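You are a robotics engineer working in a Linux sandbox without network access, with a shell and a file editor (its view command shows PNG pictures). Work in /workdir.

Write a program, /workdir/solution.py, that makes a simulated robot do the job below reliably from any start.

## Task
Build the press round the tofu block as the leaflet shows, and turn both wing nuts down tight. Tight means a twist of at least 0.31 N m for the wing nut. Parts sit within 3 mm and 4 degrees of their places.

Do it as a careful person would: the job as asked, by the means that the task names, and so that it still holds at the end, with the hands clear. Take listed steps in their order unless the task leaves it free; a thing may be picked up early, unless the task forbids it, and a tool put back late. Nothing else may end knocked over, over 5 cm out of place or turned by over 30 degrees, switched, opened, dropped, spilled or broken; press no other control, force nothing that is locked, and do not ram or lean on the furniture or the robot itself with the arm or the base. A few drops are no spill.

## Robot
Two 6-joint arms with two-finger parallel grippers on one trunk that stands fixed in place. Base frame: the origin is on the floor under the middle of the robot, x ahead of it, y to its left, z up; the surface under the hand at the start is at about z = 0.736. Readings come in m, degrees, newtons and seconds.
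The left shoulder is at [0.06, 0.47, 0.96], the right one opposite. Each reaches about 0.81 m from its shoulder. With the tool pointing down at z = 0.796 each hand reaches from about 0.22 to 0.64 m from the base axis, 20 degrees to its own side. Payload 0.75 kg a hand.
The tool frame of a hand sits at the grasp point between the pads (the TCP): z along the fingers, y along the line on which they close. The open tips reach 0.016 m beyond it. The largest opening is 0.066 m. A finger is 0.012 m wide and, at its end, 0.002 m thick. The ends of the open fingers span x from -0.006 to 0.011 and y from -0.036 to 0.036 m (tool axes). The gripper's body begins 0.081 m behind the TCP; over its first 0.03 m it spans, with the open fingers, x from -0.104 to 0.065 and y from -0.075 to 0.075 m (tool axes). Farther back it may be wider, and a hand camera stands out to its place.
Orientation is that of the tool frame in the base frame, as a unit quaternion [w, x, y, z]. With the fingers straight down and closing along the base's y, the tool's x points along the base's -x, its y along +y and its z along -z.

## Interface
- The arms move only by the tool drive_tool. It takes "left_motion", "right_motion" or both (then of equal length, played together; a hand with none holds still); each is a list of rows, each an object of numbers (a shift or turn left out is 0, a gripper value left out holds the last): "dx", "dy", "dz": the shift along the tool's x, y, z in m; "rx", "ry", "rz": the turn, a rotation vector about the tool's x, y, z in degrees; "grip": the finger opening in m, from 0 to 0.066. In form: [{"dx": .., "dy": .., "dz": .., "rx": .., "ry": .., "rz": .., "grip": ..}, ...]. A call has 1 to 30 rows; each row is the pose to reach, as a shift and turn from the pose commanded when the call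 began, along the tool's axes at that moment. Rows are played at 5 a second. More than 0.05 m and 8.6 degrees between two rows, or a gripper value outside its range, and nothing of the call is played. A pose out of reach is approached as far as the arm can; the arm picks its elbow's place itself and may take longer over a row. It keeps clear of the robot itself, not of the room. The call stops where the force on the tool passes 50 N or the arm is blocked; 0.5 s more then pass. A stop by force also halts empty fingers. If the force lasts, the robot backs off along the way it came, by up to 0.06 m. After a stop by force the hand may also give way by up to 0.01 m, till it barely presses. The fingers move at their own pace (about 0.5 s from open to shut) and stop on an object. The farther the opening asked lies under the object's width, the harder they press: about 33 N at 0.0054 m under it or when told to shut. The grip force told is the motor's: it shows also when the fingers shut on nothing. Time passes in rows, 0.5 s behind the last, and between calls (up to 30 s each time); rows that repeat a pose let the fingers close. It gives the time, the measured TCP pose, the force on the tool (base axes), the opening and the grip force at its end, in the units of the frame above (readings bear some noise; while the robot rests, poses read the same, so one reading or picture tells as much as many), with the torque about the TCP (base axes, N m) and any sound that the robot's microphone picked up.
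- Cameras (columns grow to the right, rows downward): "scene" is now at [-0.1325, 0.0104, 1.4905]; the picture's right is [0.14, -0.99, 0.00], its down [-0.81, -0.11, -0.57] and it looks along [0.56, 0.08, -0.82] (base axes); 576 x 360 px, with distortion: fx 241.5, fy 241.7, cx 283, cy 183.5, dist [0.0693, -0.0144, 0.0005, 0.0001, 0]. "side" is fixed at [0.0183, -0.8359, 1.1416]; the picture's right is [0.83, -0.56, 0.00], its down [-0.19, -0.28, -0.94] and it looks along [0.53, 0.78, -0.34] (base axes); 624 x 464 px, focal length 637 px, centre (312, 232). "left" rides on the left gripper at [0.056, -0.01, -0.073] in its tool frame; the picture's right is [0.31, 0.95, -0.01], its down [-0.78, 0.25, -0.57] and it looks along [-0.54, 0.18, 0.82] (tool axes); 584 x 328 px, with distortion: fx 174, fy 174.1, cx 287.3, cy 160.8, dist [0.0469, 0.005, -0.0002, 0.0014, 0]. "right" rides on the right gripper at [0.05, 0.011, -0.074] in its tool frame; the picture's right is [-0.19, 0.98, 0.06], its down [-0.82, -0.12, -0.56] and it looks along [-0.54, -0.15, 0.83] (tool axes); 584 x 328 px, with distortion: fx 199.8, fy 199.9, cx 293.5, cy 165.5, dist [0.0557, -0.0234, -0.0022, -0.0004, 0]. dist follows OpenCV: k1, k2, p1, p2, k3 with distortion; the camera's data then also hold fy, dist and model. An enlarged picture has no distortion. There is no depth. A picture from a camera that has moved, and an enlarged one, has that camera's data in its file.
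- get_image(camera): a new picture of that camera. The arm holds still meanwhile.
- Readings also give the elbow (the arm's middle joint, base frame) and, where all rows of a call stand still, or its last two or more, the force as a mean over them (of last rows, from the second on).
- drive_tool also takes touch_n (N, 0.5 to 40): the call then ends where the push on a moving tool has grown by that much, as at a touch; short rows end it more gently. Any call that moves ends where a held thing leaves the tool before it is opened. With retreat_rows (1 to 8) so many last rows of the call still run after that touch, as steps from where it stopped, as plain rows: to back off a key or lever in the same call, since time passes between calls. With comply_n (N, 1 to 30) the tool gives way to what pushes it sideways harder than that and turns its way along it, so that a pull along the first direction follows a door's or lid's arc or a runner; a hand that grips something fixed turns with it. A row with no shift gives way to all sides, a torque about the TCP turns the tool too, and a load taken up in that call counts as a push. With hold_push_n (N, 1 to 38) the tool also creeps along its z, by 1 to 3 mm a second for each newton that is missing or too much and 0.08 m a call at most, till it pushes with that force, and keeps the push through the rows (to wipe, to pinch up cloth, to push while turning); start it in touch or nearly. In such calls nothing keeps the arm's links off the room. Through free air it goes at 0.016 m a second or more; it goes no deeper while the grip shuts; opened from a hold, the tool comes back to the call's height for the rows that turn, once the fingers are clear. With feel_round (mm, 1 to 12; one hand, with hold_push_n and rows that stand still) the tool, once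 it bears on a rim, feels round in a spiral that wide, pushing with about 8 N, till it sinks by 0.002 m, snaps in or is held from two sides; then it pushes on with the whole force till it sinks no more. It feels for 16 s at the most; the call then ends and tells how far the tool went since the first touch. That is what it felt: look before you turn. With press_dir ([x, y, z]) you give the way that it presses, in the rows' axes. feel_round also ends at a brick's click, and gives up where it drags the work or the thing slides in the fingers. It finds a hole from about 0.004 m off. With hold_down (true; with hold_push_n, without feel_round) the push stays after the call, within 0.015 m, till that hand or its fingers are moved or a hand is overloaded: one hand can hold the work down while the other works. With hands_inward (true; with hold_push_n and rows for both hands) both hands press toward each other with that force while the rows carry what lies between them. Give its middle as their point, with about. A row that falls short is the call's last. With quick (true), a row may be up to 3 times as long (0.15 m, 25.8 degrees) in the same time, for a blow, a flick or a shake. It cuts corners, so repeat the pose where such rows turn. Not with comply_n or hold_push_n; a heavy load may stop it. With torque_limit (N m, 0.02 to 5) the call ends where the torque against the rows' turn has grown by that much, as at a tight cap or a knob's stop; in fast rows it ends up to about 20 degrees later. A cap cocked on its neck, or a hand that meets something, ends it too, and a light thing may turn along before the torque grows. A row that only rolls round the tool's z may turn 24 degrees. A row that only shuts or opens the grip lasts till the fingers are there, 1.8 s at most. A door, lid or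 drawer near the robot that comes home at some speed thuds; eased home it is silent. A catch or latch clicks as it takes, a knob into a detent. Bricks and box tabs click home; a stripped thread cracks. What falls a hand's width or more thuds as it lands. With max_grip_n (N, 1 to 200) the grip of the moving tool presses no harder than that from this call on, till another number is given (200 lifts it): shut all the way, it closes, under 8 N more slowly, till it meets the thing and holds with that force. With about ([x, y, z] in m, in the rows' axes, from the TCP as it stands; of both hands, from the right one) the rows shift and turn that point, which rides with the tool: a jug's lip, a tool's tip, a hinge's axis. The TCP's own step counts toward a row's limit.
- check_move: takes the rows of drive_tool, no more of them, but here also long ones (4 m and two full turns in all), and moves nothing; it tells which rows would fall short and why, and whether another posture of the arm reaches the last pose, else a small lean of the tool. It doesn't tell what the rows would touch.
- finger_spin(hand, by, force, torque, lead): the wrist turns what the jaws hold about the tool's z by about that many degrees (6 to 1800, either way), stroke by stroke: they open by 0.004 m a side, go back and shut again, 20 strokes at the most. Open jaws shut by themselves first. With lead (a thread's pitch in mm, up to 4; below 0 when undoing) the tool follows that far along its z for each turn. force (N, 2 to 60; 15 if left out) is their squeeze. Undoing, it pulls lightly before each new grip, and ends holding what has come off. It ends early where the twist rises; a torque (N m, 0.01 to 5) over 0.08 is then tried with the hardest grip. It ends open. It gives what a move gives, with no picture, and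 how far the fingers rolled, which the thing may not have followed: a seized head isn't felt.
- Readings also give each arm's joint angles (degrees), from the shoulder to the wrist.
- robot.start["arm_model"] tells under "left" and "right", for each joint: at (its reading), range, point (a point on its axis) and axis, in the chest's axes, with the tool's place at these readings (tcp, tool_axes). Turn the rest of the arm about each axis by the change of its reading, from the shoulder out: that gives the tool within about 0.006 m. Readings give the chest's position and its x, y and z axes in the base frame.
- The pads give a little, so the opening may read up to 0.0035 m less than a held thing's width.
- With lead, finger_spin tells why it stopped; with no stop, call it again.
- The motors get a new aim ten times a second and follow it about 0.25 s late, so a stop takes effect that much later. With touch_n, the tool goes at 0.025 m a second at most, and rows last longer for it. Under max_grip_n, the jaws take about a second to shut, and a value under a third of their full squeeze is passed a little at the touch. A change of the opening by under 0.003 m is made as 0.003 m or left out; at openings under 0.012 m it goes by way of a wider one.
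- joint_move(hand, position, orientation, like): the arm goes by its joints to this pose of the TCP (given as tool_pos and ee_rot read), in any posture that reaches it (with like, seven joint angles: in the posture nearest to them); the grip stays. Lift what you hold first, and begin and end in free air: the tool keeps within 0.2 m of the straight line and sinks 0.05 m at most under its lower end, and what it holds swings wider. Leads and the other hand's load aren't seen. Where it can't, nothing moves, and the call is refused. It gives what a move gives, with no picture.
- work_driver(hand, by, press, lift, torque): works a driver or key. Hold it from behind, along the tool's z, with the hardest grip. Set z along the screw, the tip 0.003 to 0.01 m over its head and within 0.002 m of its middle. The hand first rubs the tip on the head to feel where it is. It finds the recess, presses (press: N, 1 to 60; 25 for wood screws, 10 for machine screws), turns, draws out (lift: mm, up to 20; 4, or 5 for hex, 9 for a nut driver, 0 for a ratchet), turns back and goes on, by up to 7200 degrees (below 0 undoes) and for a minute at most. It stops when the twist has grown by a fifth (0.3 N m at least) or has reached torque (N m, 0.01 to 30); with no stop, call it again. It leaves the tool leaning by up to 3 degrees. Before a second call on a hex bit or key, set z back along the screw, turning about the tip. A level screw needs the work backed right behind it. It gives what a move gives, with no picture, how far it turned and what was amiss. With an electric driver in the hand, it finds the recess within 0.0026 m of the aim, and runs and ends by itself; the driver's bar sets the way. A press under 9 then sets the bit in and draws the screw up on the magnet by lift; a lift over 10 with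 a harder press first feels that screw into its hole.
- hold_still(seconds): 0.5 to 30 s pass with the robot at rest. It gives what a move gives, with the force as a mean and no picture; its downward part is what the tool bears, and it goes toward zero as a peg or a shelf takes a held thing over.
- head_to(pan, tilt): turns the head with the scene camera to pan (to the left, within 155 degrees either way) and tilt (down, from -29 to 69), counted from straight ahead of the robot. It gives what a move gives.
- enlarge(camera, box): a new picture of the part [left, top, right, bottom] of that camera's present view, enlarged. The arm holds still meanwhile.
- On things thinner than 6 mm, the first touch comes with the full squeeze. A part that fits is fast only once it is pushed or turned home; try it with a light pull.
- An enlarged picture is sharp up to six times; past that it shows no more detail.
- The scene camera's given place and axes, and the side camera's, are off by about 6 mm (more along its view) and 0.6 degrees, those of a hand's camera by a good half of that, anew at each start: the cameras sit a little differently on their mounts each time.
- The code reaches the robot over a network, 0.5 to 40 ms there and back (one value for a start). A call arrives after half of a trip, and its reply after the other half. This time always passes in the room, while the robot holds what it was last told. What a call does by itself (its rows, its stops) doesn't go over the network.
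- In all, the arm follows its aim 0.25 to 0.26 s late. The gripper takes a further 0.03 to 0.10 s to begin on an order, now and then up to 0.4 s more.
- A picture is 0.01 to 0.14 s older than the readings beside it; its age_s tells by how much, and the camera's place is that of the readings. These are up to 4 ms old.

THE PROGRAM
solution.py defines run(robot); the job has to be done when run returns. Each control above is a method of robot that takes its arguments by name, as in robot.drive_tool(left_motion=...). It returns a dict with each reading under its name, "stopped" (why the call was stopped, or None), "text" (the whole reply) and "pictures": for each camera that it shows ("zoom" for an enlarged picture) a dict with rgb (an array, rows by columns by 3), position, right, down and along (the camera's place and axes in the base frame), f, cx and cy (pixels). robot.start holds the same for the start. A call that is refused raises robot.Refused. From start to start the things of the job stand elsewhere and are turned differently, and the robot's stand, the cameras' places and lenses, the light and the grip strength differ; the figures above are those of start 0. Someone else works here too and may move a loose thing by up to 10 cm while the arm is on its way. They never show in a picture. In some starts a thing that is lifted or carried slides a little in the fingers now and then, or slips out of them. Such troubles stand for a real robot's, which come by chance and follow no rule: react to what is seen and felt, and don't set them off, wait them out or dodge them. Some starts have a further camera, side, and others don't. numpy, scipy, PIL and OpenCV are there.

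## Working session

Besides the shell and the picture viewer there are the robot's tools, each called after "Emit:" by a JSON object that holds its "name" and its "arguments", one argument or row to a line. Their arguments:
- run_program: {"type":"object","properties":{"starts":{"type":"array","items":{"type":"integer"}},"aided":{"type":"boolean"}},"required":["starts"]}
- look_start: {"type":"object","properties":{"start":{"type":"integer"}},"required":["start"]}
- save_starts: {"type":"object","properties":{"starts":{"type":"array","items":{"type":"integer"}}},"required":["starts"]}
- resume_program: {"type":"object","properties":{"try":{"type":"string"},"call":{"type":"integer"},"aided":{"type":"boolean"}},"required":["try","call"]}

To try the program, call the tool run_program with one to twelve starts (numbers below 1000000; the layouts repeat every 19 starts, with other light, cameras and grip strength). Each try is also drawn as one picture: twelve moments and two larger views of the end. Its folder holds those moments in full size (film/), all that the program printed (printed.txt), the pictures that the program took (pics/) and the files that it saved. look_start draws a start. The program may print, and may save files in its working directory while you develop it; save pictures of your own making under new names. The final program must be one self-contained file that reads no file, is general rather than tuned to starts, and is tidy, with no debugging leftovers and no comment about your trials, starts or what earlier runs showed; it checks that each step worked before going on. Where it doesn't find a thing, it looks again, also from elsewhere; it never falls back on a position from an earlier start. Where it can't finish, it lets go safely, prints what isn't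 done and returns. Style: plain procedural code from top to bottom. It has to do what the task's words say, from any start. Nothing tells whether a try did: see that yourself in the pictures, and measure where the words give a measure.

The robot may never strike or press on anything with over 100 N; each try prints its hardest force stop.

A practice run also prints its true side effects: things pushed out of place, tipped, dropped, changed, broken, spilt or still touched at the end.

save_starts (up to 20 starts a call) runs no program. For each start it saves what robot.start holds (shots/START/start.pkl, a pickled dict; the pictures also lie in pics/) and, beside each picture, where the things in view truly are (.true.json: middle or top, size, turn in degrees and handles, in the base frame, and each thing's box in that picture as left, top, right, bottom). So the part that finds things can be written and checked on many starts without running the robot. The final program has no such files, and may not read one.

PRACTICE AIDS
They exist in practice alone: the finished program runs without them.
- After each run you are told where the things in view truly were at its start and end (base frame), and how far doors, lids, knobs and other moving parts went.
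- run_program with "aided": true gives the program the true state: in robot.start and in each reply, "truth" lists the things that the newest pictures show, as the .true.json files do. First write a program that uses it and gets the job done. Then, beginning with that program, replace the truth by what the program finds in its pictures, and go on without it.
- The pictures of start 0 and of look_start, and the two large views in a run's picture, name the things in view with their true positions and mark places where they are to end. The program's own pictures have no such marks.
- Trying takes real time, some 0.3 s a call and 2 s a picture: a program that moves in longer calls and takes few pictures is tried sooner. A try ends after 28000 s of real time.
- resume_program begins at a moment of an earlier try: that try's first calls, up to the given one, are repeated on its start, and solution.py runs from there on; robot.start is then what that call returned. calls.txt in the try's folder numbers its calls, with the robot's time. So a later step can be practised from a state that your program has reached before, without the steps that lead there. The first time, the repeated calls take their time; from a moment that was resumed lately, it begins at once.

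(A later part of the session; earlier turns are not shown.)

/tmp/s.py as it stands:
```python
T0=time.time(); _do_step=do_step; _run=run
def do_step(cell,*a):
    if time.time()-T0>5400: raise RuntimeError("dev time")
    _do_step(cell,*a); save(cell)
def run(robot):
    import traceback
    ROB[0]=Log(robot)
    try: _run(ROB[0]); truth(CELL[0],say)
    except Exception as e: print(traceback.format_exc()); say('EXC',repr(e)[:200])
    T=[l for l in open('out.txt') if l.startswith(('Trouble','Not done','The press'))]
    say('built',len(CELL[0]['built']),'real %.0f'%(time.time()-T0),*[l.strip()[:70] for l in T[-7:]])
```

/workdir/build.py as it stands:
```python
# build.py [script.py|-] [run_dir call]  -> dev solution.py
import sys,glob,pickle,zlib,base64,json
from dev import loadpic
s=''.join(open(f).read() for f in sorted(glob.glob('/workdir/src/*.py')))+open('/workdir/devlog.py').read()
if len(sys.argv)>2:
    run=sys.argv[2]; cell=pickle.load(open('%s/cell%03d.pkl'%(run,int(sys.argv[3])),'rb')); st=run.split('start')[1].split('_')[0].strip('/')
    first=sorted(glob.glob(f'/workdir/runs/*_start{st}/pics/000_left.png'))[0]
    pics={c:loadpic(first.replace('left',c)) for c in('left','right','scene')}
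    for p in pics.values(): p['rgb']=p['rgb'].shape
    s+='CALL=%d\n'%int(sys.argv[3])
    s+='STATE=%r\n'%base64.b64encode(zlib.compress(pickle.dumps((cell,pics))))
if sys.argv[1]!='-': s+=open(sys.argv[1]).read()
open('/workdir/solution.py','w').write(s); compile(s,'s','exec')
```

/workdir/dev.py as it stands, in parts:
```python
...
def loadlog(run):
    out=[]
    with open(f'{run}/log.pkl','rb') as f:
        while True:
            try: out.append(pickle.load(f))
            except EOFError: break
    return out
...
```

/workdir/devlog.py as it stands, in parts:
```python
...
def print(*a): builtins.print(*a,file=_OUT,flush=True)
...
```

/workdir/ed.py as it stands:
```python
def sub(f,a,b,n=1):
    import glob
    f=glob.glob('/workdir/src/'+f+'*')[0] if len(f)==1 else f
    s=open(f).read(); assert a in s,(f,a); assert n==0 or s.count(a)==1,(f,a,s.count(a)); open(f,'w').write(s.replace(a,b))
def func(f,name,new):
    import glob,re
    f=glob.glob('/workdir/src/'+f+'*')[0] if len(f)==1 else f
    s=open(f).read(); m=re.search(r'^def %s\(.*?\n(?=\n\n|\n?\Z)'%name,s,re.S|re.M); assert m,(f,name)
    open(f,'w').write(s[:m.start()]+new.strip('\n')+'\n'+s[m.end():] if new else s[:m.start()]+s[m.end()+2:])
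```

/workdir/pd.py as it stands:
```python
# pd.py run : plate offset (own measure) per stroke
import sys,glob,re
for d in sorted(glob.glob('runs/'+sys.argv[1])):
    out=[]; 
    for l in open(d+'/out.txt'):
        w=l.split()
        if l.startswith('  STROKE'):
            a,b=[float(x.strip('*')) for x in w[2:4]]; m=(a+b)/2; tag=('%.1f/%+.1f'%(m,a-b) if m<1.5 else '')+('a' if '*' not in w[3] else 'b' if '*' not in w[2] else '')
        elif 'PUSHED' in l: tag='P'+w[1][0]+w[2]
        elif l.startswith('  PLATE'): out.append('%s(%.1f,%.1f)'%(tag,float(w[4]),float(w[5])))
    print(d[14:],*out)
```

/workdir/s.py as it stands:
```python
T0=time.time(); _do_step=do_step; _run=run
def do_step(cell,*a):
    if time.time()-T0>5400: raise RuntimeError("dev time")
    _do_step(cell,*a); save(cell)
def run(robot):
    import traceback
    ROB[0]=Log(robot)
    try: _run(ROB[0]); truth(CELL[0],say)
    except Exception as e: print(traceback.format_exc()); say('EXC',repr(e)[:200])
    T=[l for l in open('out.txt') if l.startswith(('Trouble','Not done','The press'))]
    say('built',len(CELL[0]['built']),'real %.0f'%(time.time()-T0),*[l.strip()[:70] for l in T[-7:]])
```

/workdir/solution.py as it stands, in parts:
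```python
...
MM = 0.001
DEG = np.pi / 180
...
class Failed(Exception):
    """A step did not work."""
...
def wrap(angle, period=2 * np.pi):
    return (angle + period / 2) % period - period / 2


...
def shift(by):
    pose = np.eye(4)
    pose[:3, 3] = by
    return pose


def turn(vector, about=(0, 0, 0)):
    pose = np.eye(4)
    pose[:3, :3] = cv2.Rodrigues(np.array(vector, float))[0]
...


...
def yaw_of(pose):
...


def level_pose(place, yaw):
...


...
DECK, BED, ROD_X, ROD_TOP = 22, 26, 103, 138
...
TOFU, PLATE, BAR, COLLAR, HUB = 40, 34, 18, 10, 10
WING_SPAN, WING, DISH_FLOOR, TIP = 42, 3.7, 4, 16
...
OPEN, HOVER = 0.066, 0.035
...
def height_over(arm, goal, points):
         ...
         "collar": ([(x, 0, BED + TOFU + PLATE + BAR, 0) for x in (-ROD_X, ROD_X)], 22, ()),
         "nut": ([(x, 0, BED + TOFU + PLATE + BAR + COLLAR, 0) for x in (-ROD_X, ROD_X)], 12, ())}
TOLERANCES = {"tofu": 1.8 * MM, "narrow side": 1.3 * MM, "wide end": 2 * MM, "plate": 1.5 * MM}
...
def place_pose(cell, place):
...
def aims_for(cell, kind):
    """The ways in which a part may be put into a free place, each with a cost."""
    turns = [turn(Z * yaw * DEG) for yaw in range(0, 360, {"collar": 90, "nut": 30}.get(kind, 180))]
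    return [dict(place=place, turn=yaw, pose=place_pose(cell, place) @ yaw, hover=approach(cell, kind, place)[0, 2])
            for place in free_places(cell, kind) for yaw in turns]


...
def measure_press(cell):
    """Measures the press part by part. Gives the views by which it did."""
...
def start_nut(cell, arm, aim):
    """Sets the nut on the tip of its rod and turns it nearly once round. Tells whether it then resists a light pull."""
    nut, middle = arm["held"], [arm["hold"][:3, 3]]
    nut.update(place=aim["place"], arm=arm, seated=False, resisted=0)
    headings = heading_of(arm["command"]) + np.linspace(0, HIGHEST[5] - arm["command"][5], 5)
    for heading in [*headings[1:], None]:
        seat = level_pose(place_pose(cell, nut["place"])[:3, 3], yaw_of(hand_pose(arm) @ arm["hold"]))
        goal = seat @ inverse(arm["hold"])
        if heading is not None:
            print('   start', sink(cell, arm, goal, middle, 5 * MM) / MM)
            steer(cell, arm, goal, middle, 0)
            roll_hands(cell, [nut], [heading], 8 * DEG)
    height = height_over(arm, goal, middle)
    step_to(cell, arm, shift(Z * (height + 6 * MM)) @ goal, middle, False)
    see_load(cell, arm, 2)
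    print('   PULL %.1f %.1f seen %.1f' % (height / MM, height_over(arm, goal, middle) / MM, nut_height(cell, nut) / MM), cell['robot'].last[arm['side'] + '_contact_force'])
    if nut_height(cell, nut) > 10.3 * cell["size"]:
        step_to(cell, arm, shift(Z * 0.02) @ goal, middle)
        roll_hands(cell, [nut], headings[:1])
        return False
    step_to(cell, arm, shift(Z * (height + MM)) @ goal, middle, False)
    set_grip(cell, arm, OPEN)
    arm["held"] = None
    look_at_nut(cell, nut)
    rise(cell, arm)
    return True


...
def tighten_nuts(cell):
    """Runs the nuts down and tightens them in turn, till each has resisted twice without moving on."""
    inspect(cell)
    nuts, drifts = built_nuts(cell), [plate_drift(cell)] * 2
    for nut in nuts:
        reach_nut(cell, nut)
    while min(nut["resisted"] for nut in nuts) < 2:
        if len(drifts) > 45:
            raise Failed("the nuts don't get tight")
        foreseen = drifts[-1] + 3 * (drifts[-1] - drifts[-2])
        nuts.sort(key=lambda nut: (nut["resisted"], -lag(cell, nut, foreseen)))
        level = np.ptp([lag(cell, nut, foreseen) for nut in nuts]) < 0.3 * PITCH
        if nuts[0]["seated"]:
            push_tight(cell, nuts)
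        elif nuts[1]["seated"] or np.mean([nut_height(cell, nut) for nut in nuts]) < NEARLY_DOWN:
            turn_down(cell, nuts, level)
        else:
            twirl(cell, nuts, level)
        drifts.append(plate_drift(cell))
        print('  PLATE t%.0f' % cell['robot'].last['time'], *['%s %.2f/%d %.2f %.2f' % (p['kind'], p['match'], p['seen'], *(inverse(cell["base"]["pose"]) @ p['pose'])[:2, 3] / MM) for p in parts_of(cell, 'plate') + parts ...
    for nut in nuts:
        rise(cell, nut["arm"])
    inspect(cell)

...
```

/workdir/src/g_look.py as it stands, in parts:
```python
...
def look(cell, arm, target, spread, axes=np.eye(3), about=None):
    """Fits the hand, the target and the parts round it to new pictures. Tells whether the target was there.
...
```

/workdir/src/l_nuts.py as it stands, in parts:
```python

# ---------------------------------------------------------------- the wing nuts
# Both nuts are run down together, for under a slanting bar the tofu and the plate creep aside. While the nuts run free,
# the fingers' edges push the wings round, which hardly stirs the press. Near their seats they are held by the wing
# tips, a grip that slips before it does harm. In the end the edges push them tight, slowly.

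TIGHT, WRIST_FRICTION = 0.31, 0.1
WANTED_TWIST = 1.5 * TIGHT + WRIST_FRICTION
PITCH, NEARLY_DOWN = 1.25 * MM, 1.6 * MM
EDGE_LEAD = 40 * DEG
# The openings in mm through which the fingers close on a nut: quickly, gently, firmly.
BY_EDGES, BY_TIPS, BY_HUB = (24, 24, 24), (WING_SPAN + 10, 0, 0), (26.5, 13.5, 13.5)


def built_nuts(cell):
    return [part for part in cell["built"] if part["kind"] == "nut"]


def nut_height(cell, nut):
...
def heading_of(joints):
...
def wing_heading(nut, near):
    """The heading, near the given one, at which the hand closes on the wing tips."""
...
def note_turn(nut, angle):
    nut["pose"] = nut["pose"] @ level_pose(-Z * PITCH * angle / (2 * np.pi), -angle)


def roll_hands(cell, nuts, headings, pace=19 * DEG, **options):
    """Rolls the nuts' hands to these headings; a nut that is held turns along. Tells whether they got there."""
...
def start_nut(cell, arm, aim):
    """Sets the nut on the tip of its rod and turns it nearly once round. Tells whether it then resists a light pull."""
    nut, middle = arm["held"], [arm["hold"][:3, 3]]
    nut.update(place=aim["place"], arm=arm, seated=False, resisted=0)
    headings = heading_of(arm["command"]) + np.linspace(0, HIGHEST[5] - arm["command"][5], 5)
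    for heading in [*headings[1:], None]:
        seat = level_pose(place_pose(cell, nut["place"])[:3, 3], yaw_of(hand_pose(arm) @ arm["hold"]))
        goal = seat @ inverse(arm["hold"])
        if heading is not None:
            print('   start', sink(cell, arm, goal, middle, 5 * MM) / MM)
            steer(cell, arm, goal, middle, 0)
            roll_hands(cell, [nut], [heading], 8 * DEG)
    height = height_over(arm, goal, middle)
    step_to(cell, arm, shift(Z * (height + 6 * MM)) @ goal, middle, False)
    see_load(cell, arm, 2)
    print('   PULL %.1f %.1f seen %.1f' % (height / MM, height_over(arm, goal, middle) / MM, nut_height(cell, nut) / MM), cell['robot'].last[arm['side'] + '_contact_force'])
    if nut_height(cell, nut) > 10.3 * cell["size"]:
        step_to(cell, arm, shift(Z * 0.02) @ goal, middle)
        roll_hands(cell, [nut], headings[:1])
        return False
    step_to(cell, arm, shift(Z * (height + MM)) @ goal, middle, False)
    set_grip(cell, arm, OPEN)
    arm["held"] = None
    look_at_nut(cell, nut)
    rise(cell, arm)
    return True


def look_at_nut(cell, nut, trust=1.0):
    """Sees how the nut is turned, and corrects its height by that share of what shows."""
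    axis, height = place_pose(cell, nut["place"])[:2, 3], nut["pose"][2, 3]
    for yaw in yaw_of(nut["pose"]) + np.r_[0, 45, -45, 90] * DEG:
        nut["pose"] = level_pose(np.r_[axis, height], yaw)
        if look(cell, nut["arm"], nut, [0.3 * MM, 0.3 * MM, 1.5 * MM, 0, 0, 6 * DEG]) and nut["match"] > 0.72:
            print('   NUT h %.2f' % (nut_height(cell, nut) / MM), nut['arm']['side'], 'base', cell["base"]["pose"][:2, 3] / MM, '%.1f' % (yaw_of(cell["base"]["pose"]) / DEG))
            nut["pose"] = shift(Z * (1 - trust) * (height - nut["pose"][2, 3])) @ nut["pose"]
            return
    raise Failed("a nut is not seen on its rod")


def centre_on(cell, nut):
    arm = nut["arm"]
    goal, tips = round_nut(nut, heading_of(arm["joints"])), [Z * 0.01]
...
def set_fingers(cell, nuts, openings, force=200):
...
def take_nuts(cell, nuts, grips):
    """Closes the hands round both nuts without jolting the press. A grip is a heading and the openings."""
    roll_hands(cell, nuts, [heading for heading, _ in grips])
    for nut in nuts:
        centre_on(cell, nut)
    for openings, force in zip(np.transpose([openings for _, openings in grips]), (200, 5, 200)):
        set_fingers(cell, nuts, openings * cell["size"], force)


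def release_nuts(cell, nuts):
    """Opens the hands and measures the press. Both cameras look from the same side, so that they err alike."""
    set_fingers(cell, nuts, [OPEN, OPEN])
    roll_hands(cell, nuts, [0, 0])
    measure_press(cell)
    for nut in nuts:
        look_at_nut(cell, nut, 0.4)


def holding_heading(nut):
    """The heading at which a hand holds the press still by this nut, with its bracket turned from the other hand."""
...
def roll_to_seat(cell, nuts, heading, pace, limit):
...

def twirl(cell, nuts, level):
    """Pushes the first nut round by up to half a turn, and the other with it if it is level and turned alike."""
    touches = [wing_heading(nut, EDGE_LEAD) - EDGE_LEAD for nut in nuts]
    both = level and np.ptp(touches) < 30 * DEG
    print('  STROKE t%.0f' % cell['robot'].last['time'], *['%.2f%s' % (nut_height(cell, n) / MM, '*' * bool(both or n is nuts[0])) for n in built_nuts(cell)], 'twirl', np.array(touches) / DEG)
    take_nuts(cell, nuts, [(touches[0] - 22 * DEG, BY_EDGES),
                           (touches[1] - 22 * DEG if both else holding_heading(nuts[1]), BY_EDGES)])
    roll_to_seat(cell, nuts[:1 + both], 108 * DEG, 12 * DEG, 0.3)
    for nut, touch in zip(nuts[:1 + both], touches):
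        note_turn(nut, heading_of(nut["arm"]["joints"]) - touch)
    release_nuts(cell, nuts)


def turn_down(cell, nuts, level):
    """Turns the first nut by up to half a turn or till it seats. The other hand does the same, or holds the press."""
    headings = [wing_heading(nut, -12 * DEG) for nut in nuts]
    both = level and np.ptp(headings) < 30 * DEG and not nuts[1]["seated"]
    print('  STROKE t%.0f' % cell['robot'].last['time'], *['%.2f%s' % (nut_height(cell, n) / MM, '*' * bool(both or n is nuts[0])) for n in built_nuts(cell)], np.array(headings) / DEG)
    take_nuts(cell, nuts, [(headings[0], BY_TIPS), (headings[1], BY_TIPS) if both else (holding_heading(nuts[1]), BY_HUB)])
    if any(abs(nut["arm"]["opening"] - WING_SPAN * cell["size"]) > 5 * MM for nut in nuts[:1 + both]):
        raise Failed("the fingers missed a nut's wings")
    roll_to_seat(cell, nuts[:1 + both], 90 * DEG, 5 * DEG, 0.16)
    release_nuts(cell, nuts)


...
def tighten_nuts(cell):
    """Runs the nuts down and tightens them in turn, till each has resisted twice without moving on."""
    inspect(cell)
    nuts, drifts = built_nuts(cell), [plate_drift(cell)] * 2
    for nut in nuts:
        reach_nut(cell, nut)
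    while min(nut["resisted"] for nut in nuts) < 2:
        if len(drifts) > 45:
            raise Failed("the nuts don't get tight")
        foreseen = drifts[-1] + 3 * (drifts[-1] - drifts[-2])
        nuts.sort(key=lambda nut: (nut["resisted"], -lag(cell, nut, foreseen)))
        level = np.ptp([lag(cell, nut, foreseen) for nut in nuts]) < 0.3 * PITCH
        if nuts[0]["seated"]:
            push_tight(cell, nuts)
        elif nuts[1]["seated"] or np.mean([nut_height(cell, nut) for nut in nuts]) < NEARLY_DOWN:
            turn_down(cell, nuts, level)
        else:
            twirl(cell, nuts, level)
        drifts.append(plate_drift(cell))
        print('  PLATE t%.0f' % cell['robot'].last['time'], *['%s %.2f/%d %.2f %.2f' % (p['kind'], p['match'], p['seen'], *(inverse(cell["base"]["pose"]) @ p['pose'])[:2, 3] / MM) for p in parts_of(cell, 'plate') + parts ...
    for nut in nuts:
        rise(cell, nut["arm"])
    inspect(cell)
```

```bash
cd /workdir && export PYTHONPATH=$PYTHONPATH:/workdir; python pd.py '033*' | cut -c1-520; for s in 58 83 77 98 99 100 102 103; do echo -n "$s: "; grep "^M " runs/033_start$s/out.txt | awk '{if(!t0)t0=$3; if($2=="roll")printf "%s R%.0f:%.2f[%.2f %.2f] ",last,$3-t0,$6,-$10,-$11; last=sprintf("%.0f:%.2f",$3-t0,$6)} END{print last}'; done
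```

```text
100 a(-0.5,-0.8) a(-0.5,-0.8) b(-0.4,-0.7) (-0.6,-0.8) (-0.7,-0.9) (-0.8,-1.1) (-1.1,-1.2) b(-1.2,-1.2) (-1.8,-0.8) (-1.6,-1.6) (-1.6,-1.4) 1.5/+0.6(-1.9,-0.4) 1.1/+0.4(-1.6,-0.9) 0.7/+0.2(-0.7,-0.3) 0.2/-0.3(0.8,0.1) -0.5/-0.1a(1.1,-0.3) Pr-0(1.1,-0.4) -0.3/-0.3b(1.0,-0.4) Pl0(0.9,-0.4) Pl0(1.0,-0.3) Pr0(1.0,-0.4)
102 a(-0.2,-0.6) a(-0.3,-0.6) b(-0.1,-0.7) (-0.2,-0.7) (-0.2,-0.5) (-0.1,-0.7) b(-0.1,-0.7) (-0.5,-0.8) (-0.4,-0.7) (-0.6,-1.0) (-0.6,-1.0) (-0.7,-1.1) (-1.1,-1.2) (-0.7,-1.1) 1.0/+0.4a(-0.6,-1.2) 0.8/+0.1a(-1.1,-1.3) 0.5/-0.4b(-1.6,-1.2) 0.4/-0.0b(-1.5,-1.1) 0.1/+0.4(-0.2,-0.8) -0.6/+0.3a(0.4,-1.0) Pr-0(0.4,-1.0) -0.2/-0.3b(1.0,-1.1) Pl-0(0.5,-1.0) Pl-0(0.6,-1.0) Pr-0(0.4,-0.9)
103 a(0.6,0.6) a(0.8,0.6) b(1.0,0.6) (0.9,0.6) (-0.1,0.8) b(1.0,0.7) a(0.9,0.7) (0.7,0.7) (0.9,0.6) (0.8,0.6) 1.4/+0.0(0.9,0.4) 1.2/-0.2(0.7,0.5) 0.6/-0.3(0.9,0.5) Pl17(0.6,0.5) 0.3/-0.7b(0.5,0.7) Pl-0(0.6,0.5) Pr-0(0.6,0.5) Pr-0(0.5,0.5) Pl-0(0.5,0.5)
58 a(1.6,0.6) a(1.6,0.7) b(1.7,0.0) a(1.6,0.5) b(1.7,0.4) (1.5,0.1) (1.5,0.4) (1.5,0.2) (1.6,0.3) (1.4,0.2) (1.6,0.3) a(2.0,0.4) b(1.8,0.3) (1.7,0.3) 1.1/-0.3(1.6,0.1) 0.8/-0.3(1.1,0.1) 0.2/-0.5b(0.7,0.0) 0.1/+0.2a(0.8,0.1) Pr1(0.7,0.0) Pl0(0.6,0.0) Pr-0(0.6,0.1) Pl0(0.6,-0.1)
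77 a(0.9,-0.4) a(0.9,-0.3) b(1.0,-0.3) (1.0,-0.4) (1.0,-0.4) (1.0,-0.5) (0.9,-0.4) (1.1,-0.3) (0.9,-0.1) (1.1,-0.2) (1.0,-0.1) (1.2,-0.6) 1.3/-0.5(0.9,-0.4) 1.1/-0.6b(0.8,-0.3) 0.9/-0.2(0.8,-0.3) Pl12(0.9,-0.6) 0.2/-0.4b(0.9,-0.3) 0.2/-0.4b(0.8,-0.3) Pr12(0.9,-0.3) -0.3/+0.3a(0.6,-0.2) -0.3/+0.5a(0.8,-0.3) Pr0(1.4,-0.5) Pl0(0.9,-0.4) Pl0(0.9,-0.5) Pr0(0.7,-0.3)
83 a(-1.2,1.1) b(-1.2,1.0) a(-1.2,1.0) (-1.2,0.9) (-1.3,1.1) (-1.9,1.0) (-1.6,1.0) (-1.8,1.4) (-1.9,1.0) (-2.0,0.9) (-2.0,0.9) (-2.2,0.9) (-2.1,0.9) 1.3/+0.3(-2.2,0.7) 1.1/+0.1(-2.7,0.6) 0.6/+0.1b(-3.3,0.5) Pl-0(-3.3,0.6) 0.4/+0.4a(-3.3,0.7) Pr0(-3.5,0.7) Pl0(-3.2,0.7) Pr0(-3.3,0.7)
98 a(0.6,-0.3) b(0.6,0.0) a(0.7,0.5) (0.8,-0.2) (0.7,-0.2) (0.7,-0.1) (0.7,-0.3) (0.7,0.1) (1.0,0.2) a(0.7,0.2) b(0.8,0.4) (0.8,0.0) (0.5,-0.2) (0.9,0.1) 1.4/+0.1a(0.8,0.2) 1.2/-0.6b(0.9,0.3) 1.0/+0.1(0.4,-0.0) 0.3/+0.1(-0.7,0.6) -0.2/-0.0b(-1.1,0.4) -0.4/+0.6a(-1.1,0.3) Pr-0(-1.2,0.2) Pl-0(-1.1,0.5) Pr0(-1.2,0.2) Pl-1(-1.2,0.3)
99 a(0.6,-0.6) b(0.9,-0.7) (0.6,-0.5) (0.8,-0.4) (0.7,-0.6) (0.7,-0.6) (1.4,-0.5) a(0.7,-0.6) b(0.8,-0.5) (0.9,-0.5) (0.6,-0.7) 1.2/-0.1(0.5,-1.1) 0.8/-0.1(1.4,-0.5) 0.1/-0.2a(2.6,-1.1) 0.0/-1.1b(2.0,-1.0) Pl0(1.9,-1.0) Pr-0(2.2,-1.4) Pl0(1.9,-1.0) Pr-0(2.1,-1.3)
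58: 13:1.71 R20:1.70[0.11 0.06] 36:1.69 R45:1.27[0.12 0.06] 56:0.96 R63:0.70[-0.05 0.03] 63:0.70
83: 10:-2.22 R24:-2.85[0.13 0.08] 34:-3.02 R41:-3.47[-0.04 0.10] 41:-3.47
77: 13:0.90 R24:0.83[0.11 -0.00] 34:0.89 R46:0.89[-0.03 -0.01] 46:0.89
98: 31:0.90 R40:0.91[0.09 0.07] 55:0.89 R66:0.69[0.12 0.09] 78:-0.10 R89:-0.72[0.11 0.11] 100:-0.97 R108:-1.17[-0.03 0.01] 108:-1.17
99: 11:0.71 R22:1.10[0.09 0.09] 33:0.52 R46:1.45[0.08 0.09] 57:1.65 R63:1.97[0.09 0.11] 63:1.97
100: 11:-1.75 R23:-1.66[0.12 0.11] 41:-1.62 R53:-0.89[0.07 0.12] 64:-0.39 R77:0.64[0.08 0.07] 91:0.75 R97:0.93[0.02 -0.02] 97:0.93
102: 16:-0.98 R22:-0.92[0.03 0.12] 34:-0.92 R45:-1.14[-0.01 0.07] 58:-1.19 R66:-1.67[0.09 -0.02] 80:-1.91 R90:-1.67[0.11 0.03] 104:-1.06 R118:-0.07[0.12 0.11] 130:0.26 R137:0.33[0.04 0.22] 137:0.33
103: 11:0.92 R21:0.75[0.05 0.09] 33:0.75 R46:0.49[0.04 0.02] 46:0.49
```

```bash
cd /workdir && export PYTHONPATH=$PYTHONPATH:/workdir; python th.py '033*'; for s in 83 100 102 77 98; do echo -n "$s: "; grep "NUT h" runs/033_start$s/out.txt | grep left | sed 's/.*base//' | tr -d '\n' | tr -s ' ' | cut -c1-400; echo; done; grep -h "STROKE\|NUT h" runs/033_start83/out.txt | cut -c1-60 | awk '/NUT/{printf " %s%s",substr($4,1,1),$3} /STROKE/{printf "\n%s",$0}' | head -24; python - <<'E'
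from dev import loadlog
L=loadlog('runs/033_start98'); t=0
M=[(k,r) for n,k,r in L if n=='drive_tool']
i=[i for i,(k,r) in enumerate(M) if k.get('torque_limit')==0.16][3]
for k,r in M[i-16:i+2]:
    print({a[:5]:(len(b) if isinstance(b,list) else b) for a,b in k.items()},'%.1f'%(r['time']-t),r['left_width'],r['right_width'],r['left_gripper_force'],r['right_gripper_force']); t=r['time']
E
```

```text
100 1.011 l phase 0.41 R 0.62 h1 7.15 turn 309 h0 8.23 bias -0.39+-0.27 | r phase 0.57 R 0.49 h1 7.06 turn 321 h0 8.17 bias -0.16+-0.17
102 1.036 l phase 0.48 R 0.82 h1 7.83 turn 311 h0 8.91 bias 0.39+-0.18 | r phase 0.16 R 0.80 h1 7.87 turn 299 h0 8.91 bias 0.35+-0.18
103 0.998 l phase 0.54 R 0.26 h1 6.01 turn 314 h0 7.10 bias -0.32+-0.31 | r phase 0.13 R 0.40 h1 5.99 turn 322 h0 7.11 bias -0.13+-0.20
 58 1.078 l phase 0.35 R 0.40 h1 7.71 turn 310 h0 8.79 bias -0.29+-0.35 | r phase 0.61 R 0.54 h1 7.68 turn 304 h0 8.74 bias -0.12+-0.31
 77 1.083 l phase 0.27 R 0.63 h1 7.64 turn 309 h0 8.71 bias 0.18+-0.38 | r phase 0.32 R 0.55 h1 7.41 turn 297 h0 8.45 bias 0.49+-0.28
 83 1.037 l phase 0.41 R 0.82 h1 7.77 turn 310 h0 8.84 bias 0.14+-0.29 | r phase 0.10 R 0.84 h1 7.82 turn 297 h0 8.85 bias 0.63+-0.13
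 98 1.028 l phase 0.10 R 0.83 h1 8.10 turn 305 h0 9.16 bias -0.34+-0.39 | r phase 0.44 R 0.84 h1 8.16 turn 297 h0 9.19 bias -0.10+-0.14
 99 1.055 l phase 0.13 R 0.90 h1 6.24 turn 310 h0 7.31 bias 0.26+-0.41 | r phase 0.39 R 0.60 h1 6.22 turn 300 h0 7.27 bias -0.24+-0.12
83:  [364.6 -33.5] 89.1 [364.5 -33.6] 89.1 [364.6 -33.6] 89.3 [364.6 -33.7] 89.1 [364.6 -33.4] 89.3 [365.4 -32. ] 89.1 [365.4 -31.3] 89.0 [365.6 -29. ] 89.2 [366.1 -26.9] 88.6 [366.6 -25. ] 88.4 [366.8 -22.4] 88.8 [366.5 -20.9] 88.8 [366.8 -20.3] 88.8 [367.4 -19. ] 88.6 [367.9 -17.4] 88.4 [367.2 -17.1] 88.4 [368.1 -16.7] 87.5 [369. -15.6] 86.7 [369. -15.4] 86.8 [367.6 -14.5] 85.6 [367.7 -14.4] 85.5 [3

100:  [361.3 -20.4] 88.9 [361.4 -20.2] 89.0 [361.6 -20.3] 89.2 [361.5 -20.2] 89.1 [361.3 -20.2] 88.9 [361.1 -19. ] 89.1 [360.7 -18.4] 88.7 [360. -17.6] 88.4 [359.7 -16.3] 88.4 [359.8 -16. ] 88.3 [359.1 -14.3] 88.6 [358.4 -12.2] 88.7 [357.7 -12. ] 88.5 [357.8 -11.6] 88.4 [357.8 -9.8] 87.6 [359.1 -8.2] 86.3 [358.6 -8.1] 84.7 [358.6 -8. ] 84.7 [357.6 -8.3] 84.1 [357.4 -6.7] 83.3 [357.2 -7. ] 83.1 [357.1 -

102:  [353.3 -45. ] 91.1 [353.2 -45.1] 91.1 [353.4 -45.2] 91.2 [353.6 -44.8] 91.3 [353.2 -44.7] 91.1 [353.5 -42.7] 91.6 [353. -39.7] 91.6 [352.2 -37.9] 91.6 [351.8 -37.8] 91.4 [352. -35.9] 91.1 [351.7 -34.6] 90.8 [351.1 -32.5] 90.7 [350.2 -30.2] 90.6 [349.8 -26.9] 90.9 [348.8 -25. ] 90.5 [348.7 -23.3] 90.6 [349.3 -23.6] 91.1 [349.4 -23. ] 91.1 [348.2 -22.6] 90.5 [348.5 -22.5] 90.7 [347.1 -18.8] 90.0 [3

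77:  [346.1 -49.6] 88.6 [346.2 -49.6] 88.7 [346.2 -49.6] 88.7 [346.2 -49.7] 88.7 [346. -49.6] 88.6 [346.2 -49.2] 88.5 [346.1 -49.6] 88.6 [346.1 -49.6] 88.6 [346.3 -49.5] 88.6 [346. -49.8] 88.6 [346.1 -49.5] 88.6 [346.1 -49.4] 88.6 [346.1 -49.5] 88.6 [346.1 -49.8] 88.6 [346.4 -47.8] 88.4 [347.1 -48.7] 88.0 [346.7 -46.3] 87.9 [346.8 -46.2] 88.0 [346.6 -45.7] 87.9 [344.9 -43.5] 87.3 [344.9 -43.7] 87.4 [3

98:  [359.4 -37.1] 87.5 [359.2 -37.1] 87.3 [359.1 -37. ] 87.5 [359.6 -37.2] 87.4 [360.1 -36.9] 87.4 [358.9 -37. ] 87.1 [359. -36.9] 87.2 [359.1 -37. ] 87.3 [358.9 -36.9] 87.1 [359.3 -36.9] 87.1 [359.6 -37.4] 87.2 [359.6 -36.9] 87.4 [359.5 -36.9] 87.2 [359.4 -37.1] 87.1 [359. -36.8] 87.0 [359.9 -36.3] 86.7 [360.5 -36.2] 86.9 [360.7 -36.2] 86.7 [361.1 -35. ] 86.2 [360.6 -33.3] 86.3 [361.2 -33.3] 86.0 [3

 r7.28 l8.19 r8.66 l7.94
  STROKE t1028 8.66* 7.94 twirl [79.1  0.9] r8.17 l8.70
  STROKE t1044 8.40 8.24* twirl [  0.3 -71.9] l7.65 r8.44
  STROKE t1058 8.42* 7.78 twirl [-71.6 -71. ] r7.87 l7.80
  STROKE t1075 7.82* 7.79* twirl [-71.7 -62. ] l6.57 r6.90
  STROKE t1089 7.10* 6.93* twirl [-72.1 -69. ] l6.34 r6.66
  STROKE t1106 6.56* 6.32* twirl [-70.9 -64.5] l5.41 r5.84
  STROKE t1122 5.91* 5.58* twirl [-68.5 -67.4] l5.06 r5.22
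  STROKE t1138 5.27* 5.01* twirl [-61.4 -71.4] r4.57 l4.26
  STROKE t1156 4.64* 4.34* twirl [-68.7 -70.3] l3.71 r3.82
  STROKE t1175 3.94* 3.72* twirl [-70.7 -66.6] l2.88 r3.44
  STROKE t1191 3.38* 3.01* twirl [-63.  -64.2] l2.44 r2.62
  STROKE t1203 2.72* 2.43* twirl [-70.9 -68.1] l1.82 r2.07
  STROKE t1218 2.10* 1.81* twirl [-71.8 -65.8] l1.08 r1.43
  STROKE t1237 1.47* 1.15* [-29.9 -28.2] l1.54 r1.36
  STROKE t1258 1.18* 1.06* [-89.8 -90.4] l0.66 r0.67
  STROKE t1283 0.60 0.52* [-91.  -89.8] l0.08 r0.48 l0.14 r0.61
  STROKE t1319 0.58* 0.15 [-89.3  -5.1] r0.49 l0.02 r0.45 l0.12 l-0.14 r0.60 r1.05 l0.07{'right': 5, 'left_': 5} 1128.6 0.066 0.066 0.0 0.0
{'right': 5, 'left_': 5} 2.7 0.066 0.066 0.0 0.1
{'right': 3} 1.1 0.066 0.066 0.1 0.0
{'right': 1, 'left_': 1, 'max_g': 200} 1.0 0.027 0.053 0.1 0.1
{'right': 4, 'left_': 4, 'max_g': 5} 2.1 0.0159 0.0426 5.9 6.8
{'right': 1, 'left_': 1, 'max_g': 200} 1.2 0.0159 0.042 5.8 30.7
{'right': 30, 'torqu': 0.16} 6.9 0.0159 0.042 6.2 31.1
{'right': 7, 'torqu': 0.16} 2.0 0.0159 0.042 6.1 30.7
{'right': 1, 'left_': 1, 'max_g': 200} 1.3 0.066 0.066 0.0 0.1
{'right': 5, 'left_': 5} 1.5 0.066 0.066 0.0 0.1
{'left_': 5, 'right': 5} 2.7 0.066 0.066 0.0 0.0
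{'left_': 3} 1.2 0.066 0.066 0.0 0.0
{'right': 3} 1.1 0.066 0.066 0.2 0.0
{'left_': 1, 'right': 1, 'max_g': 200} 0.9 0.053 0.027 0.1 0.2
{'left_': 4, 'right': 4, 'max_g': 5} 2.2 0.0426 0.0159 6.9 5.3
{'left_': 1, 'right': 1, 'max_g': 200} 1.2 0.042 0.0159 30.5 9.4
{'left_': 30, 'torqu': 0.16} 7.4 0.042 0.0159 30.5 9.5
{'left_': 7, 'torqu': 0.16} 1.9 0.042 0.0159 30.9 8.7
```

```bash
cd /workdir && export PYTHONPATH=$PYTHONPATH:/workdir; for s in 58 77 83 98 99 100 102 103; do grep -h "   start\|PULL" runs/033_start$s/out.txt | awk '/start/{printf "%.1f ",$2} /PULL/{printf "P %s %s s%s | ",$2,$3,$5}'; echo; done; cat > /tmp/e.py <<'E'
from ed import *
sub('k','''"nut": ([(x, 0, BED + TOFU + PLATE + BAR + COLLAR, 0) for''','''"nut": ([(x, 0, BED + TOFU + PLATE + BAR + COLLAR, 90) for''')
sub('k','''range(0, 360, {"collar": 90, "nut": 30}.get(kind, 180))]''','''range(0, 360, 90 if kind == "collar" else 180)]''')
s=open('src/l_nuts.py').read()
s='''
# ---------------------------------------------------------------- the wing nuts
# Under a slanting bar the tofu and the plate creep aside, so both nuts start turned alike and get the same turns.
# While they run free, the fingers' edges push the wings round, which hardly stirs the press. Near their seats they are
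# turned together by the wing tips, a grip that slips before it does harm. In the end the edges slowly push them tight.

TIGHT, WRIST_FRICTION = 0.31, 0.1
WANTED_TWIST = 1.5 * TIGHT + WRIST_FRICTION
PITCH, NEARLY_DOWN = 1.25 * MM, 1.8 * MM
EDGE_LEAD = 40 * DEG
# The openings in mm to which the fingers close on a nut: quickly, gently, firmly.
BY_EDGES, BY_TIPS, BY_HUB = (24, 24, 24), (WING_SPAN + 10, WING_SPAN - 9, WING_SPAN - 9), (26.5, 13.5, 13.5)


'''+s[s.index('def built_nuts'):]
open('src/l_nuts.py','w').write(s)
sub('l','''    nut["pose"] = nut["pose"] @ level_pose(-Z * PITCH''','''    nut["turned"] += angle
    nut["pose"] = nut["pose"] @ level_pose(-Z * PITCH''')
sub('l','''arm=arm, seated=False, resisted=0)''','''arm=arm, turned=0, seated=False, resisted=0)''')
sub('l','''    for heading in [*headings[1:], None]:''','''    for heading in [*headings, None]:''')
func('l','look_at_nut','''
def look_at_nut(cell, nut, trust=1.0):
    """Sees how the nut is turned, and corrects its height by that share of what shows."""
    axis, height, yaw = place_pose(cell, nut["place"])[:2, 3], nut["pose"][2, 3], yaw_of(nut["pose"])
    for guess in yaw + np.r_[0, 45, -45, 90] * DEG:
        nut["pose"] = level_pose(np.r_[axis, height], guess)
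        if look(cell, nut["arm"], nut, [0.3 * MM, 0.3 * MM, 1.5 * MM, 0, 0, 6 * DEG]) and nut["match"] > 0.72:
            print('   NUT h %.2f' % (nut_height(cell, nut) / MM), nut['arm']['side'], 'base', cell["base"]["pose"][:2, 3] / MM, '%.1f' % (yaw_of(cell["base"]["pose"]) / DEG))
            nut["pose"] = shift(Z * (1 - trust) * (height - nut["pose"][2, 3])) @ nut["pose"]
            nut["turned"] += wrap(yaw - yaw_of(nut["pose"]), np.pi)
            return
    nut["pose"] = level_pose(np.r_[axis, height], yaw)
    raise Failed("a nut is not seen on its rod")
''')
func('l','release_nuts','''
def release_nuts(cell, nuts):
    """Opens the hands, turns their brackets out of each other's way if need be, and measures the press."""
    set_fingers(cell, nuts, [OPEN, OPEN])
    if np.ptp([heading_of(arm["joints"]) for arm in cell["arms"]]) > 30 * DEG:
        roll_hands(cell, nuts, [0, 0])
    measure_press(cell)
    for nut in nuts:
        look_at_nut(cell, nut, 0.4)
''')
sub('l','Closes the hands round both nuts','Closes the hands round the nuts')
func('l','lag','''
def lag(nut, drift):
    """The angle by which a nut is behind. The plate creeps toward the lower nut, so the one that it has left is to lead."""
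    return -nut["turned"] - np.sign(nut["place"][0]) * np.clip(30 * drift / MM, -100, 100) * DEG
''')
func('l','twirl','''
def twirl(cell, nut):
    """Pushes a nut that runs free round by up to half a turn."""
    touch = wing_heading(nut, EDGE_LEAD) - EDGE_LEAD
    print('  STROKE t%.0f' % cell['robot'].last['time'], *['%.2f%s' % (nut_height(cell, n) / MM, '*' * (n is nut)) for n in built_nuts(cell)], 'twirl', *['%.0f' % (n['turned'] / DEG) for n in built_nuts(cell)])
    take_nuts(cell, [nut], [(touch - 22 * DEG, BY_EDGES)])
    roll_to_seat(cell, [nut], 108 * DEG, 10 * DEG, 0.3)
    note_turn(nut, heading_of(nut["arm"]["joints"]) - touch)
    release_nuts(cell, [nut])
''')
sub('l','''for n in built_nuts(cell)], np.array(headings) / DEG)''','''for n in built_nuts(cell)], 'tips', *['%.0f' % (n['turned'] / DEG) for n in built_nuts(cell)])''')
sub('l','90 * DEG, 5 * DEG, 0.16)','90 * DEG, 7 * DEG, 0.16)')
sub('l','len(drifts) > 45','len(drifts) > 60')
sub('l','''-lag(cell, nut, foreseen)))
        level = np.ptp([lag(cell, nut, foreseen) for nut in nuts]) < 0.3 * PITCH
''','''-lag(nut, foreseen)))
''')
sub('l','turn_down(cell, nuts, level)\n        else','turn_down(cell, nuts, lag(nuts[0], foreseen) - lag(nuts[1], foreseen) < 110 * DEG)\n        else')
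sub('l','twirl(cell, nuts, level)','twirl(cell, nuts[0])')
E
python /tmp/e.py && python build.py s.py && python lint.py solution.py; grep -n '"nut"' src/h_plan.py src/g_look.py src/d_search.py | cut -c1-200
```

```text
10.1 9.1 8.2 6.6 P 5.8 5.9 s11.3 | 17.5 12.8 13.8 13.5 P 12.2 20.8 s19.1 | 10.2 6.9 4.5 4.1 P 2.9 3.6 s8.5 | 11.9 9.9 8.3 6.2 P 5.1 5.4 s7.8 | 
9.8 9.2 8.5 7.3 P 6.7 6.4 s11.2 | 9.4 9.0 8.8 8.2 P 7.6 7.3 s8.8 | 14.0 11.6 10.8 9.5 P 8.6 8.7 s7.9 | 
9.3 9.0 8.3 7.3 P 6.7 7.4 s8.4 | 11.0 10.4 9.9 9.3 P 8.8 8.9 s7.8 | 
9.9 9.3 8.9 8.5 P 8.0 8.3 s10.7 | 9.5 8.9 8.7 8.3 P 7.7 7.8 s9.2 | 10.8 9.1 7.2 5.0 P 3.7 4.5 s7.9 | 
8.2 7.9 7.6 7.1 P 6.9 7.0 s7.0 | 9.3 8.3 7.1 6.3 P 5.2 5.1 s6.3 | 
8.3 7.9 7.2 6.6 P 6.3 6.2 s7.2 | 9.4 8.1 7.0 6.5 P 5.5 5.5 s6.9 | 
9.6 9.3 8.5 7.4 P 7.0 7.3 s7.9 | 10.0 8.7 7.8 7.5 P 6.1 6.6 s8.0 | 
6.6 6.2 5.8 5.3 P 4.9 4.9 s8.5 | 6.9 6.5 6.3 5.8 P 5.4 5.2 s5.4 | 
UNDEFINED STATE in new_cell
UNUSED begin
src/h_plan.py:14:           "nut": [([-20, 0, 20], 16, 0, (0,), (4, 6), 10), ([90], WING_SPAN, 0, (0,), (9,), 20),
src/h_plan.py:28:                  "nut": [(X, WING_SPAN, (0,), 0, (11.5, 14))]}
src/h_plan.py:31:            "collar": 50, "nut": 38}
src/h_plan.py:77:                placing=(tilt == 0) & (width == WING_SPAN) if kind == "nut" else balanced & (abs(lean) < 10),
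src/h_plan.py:202:    places = places[np.linalg.norm(places - origin, axis=1) < (0.75 if group[0]["kind"] == "nut" else 0.3)]
src/g_look.py:4:               "collar": 2, "nut": 2}
```

```bash
cd /workdir && export PYTHONPATH=$PYTHONPATH:/workdir && cat > /tmp/e.py <<'E'
from ed import *
sub('l','''    if nut_height(cell, nut) > 10.3 * cell["size"]:''','''    lifted = height_over(arm, goal, middle) > height + 3 * MM
    if nut_height(cell, nut) > (10.3 if lifted else 13) * cell["size"]:''')
sub('l','np.clip(30 * drift / MM','np.clip(24 * drift / MM')
sub('l','drifts[-1] + 3 * (','drifts[-1] + 1.5 * (')
E
python /tmp/e.py && python build.py s.py && python lint.py solution.py
```

```text
UNDEFINED STATE in new_cell
UNUSED begin
```

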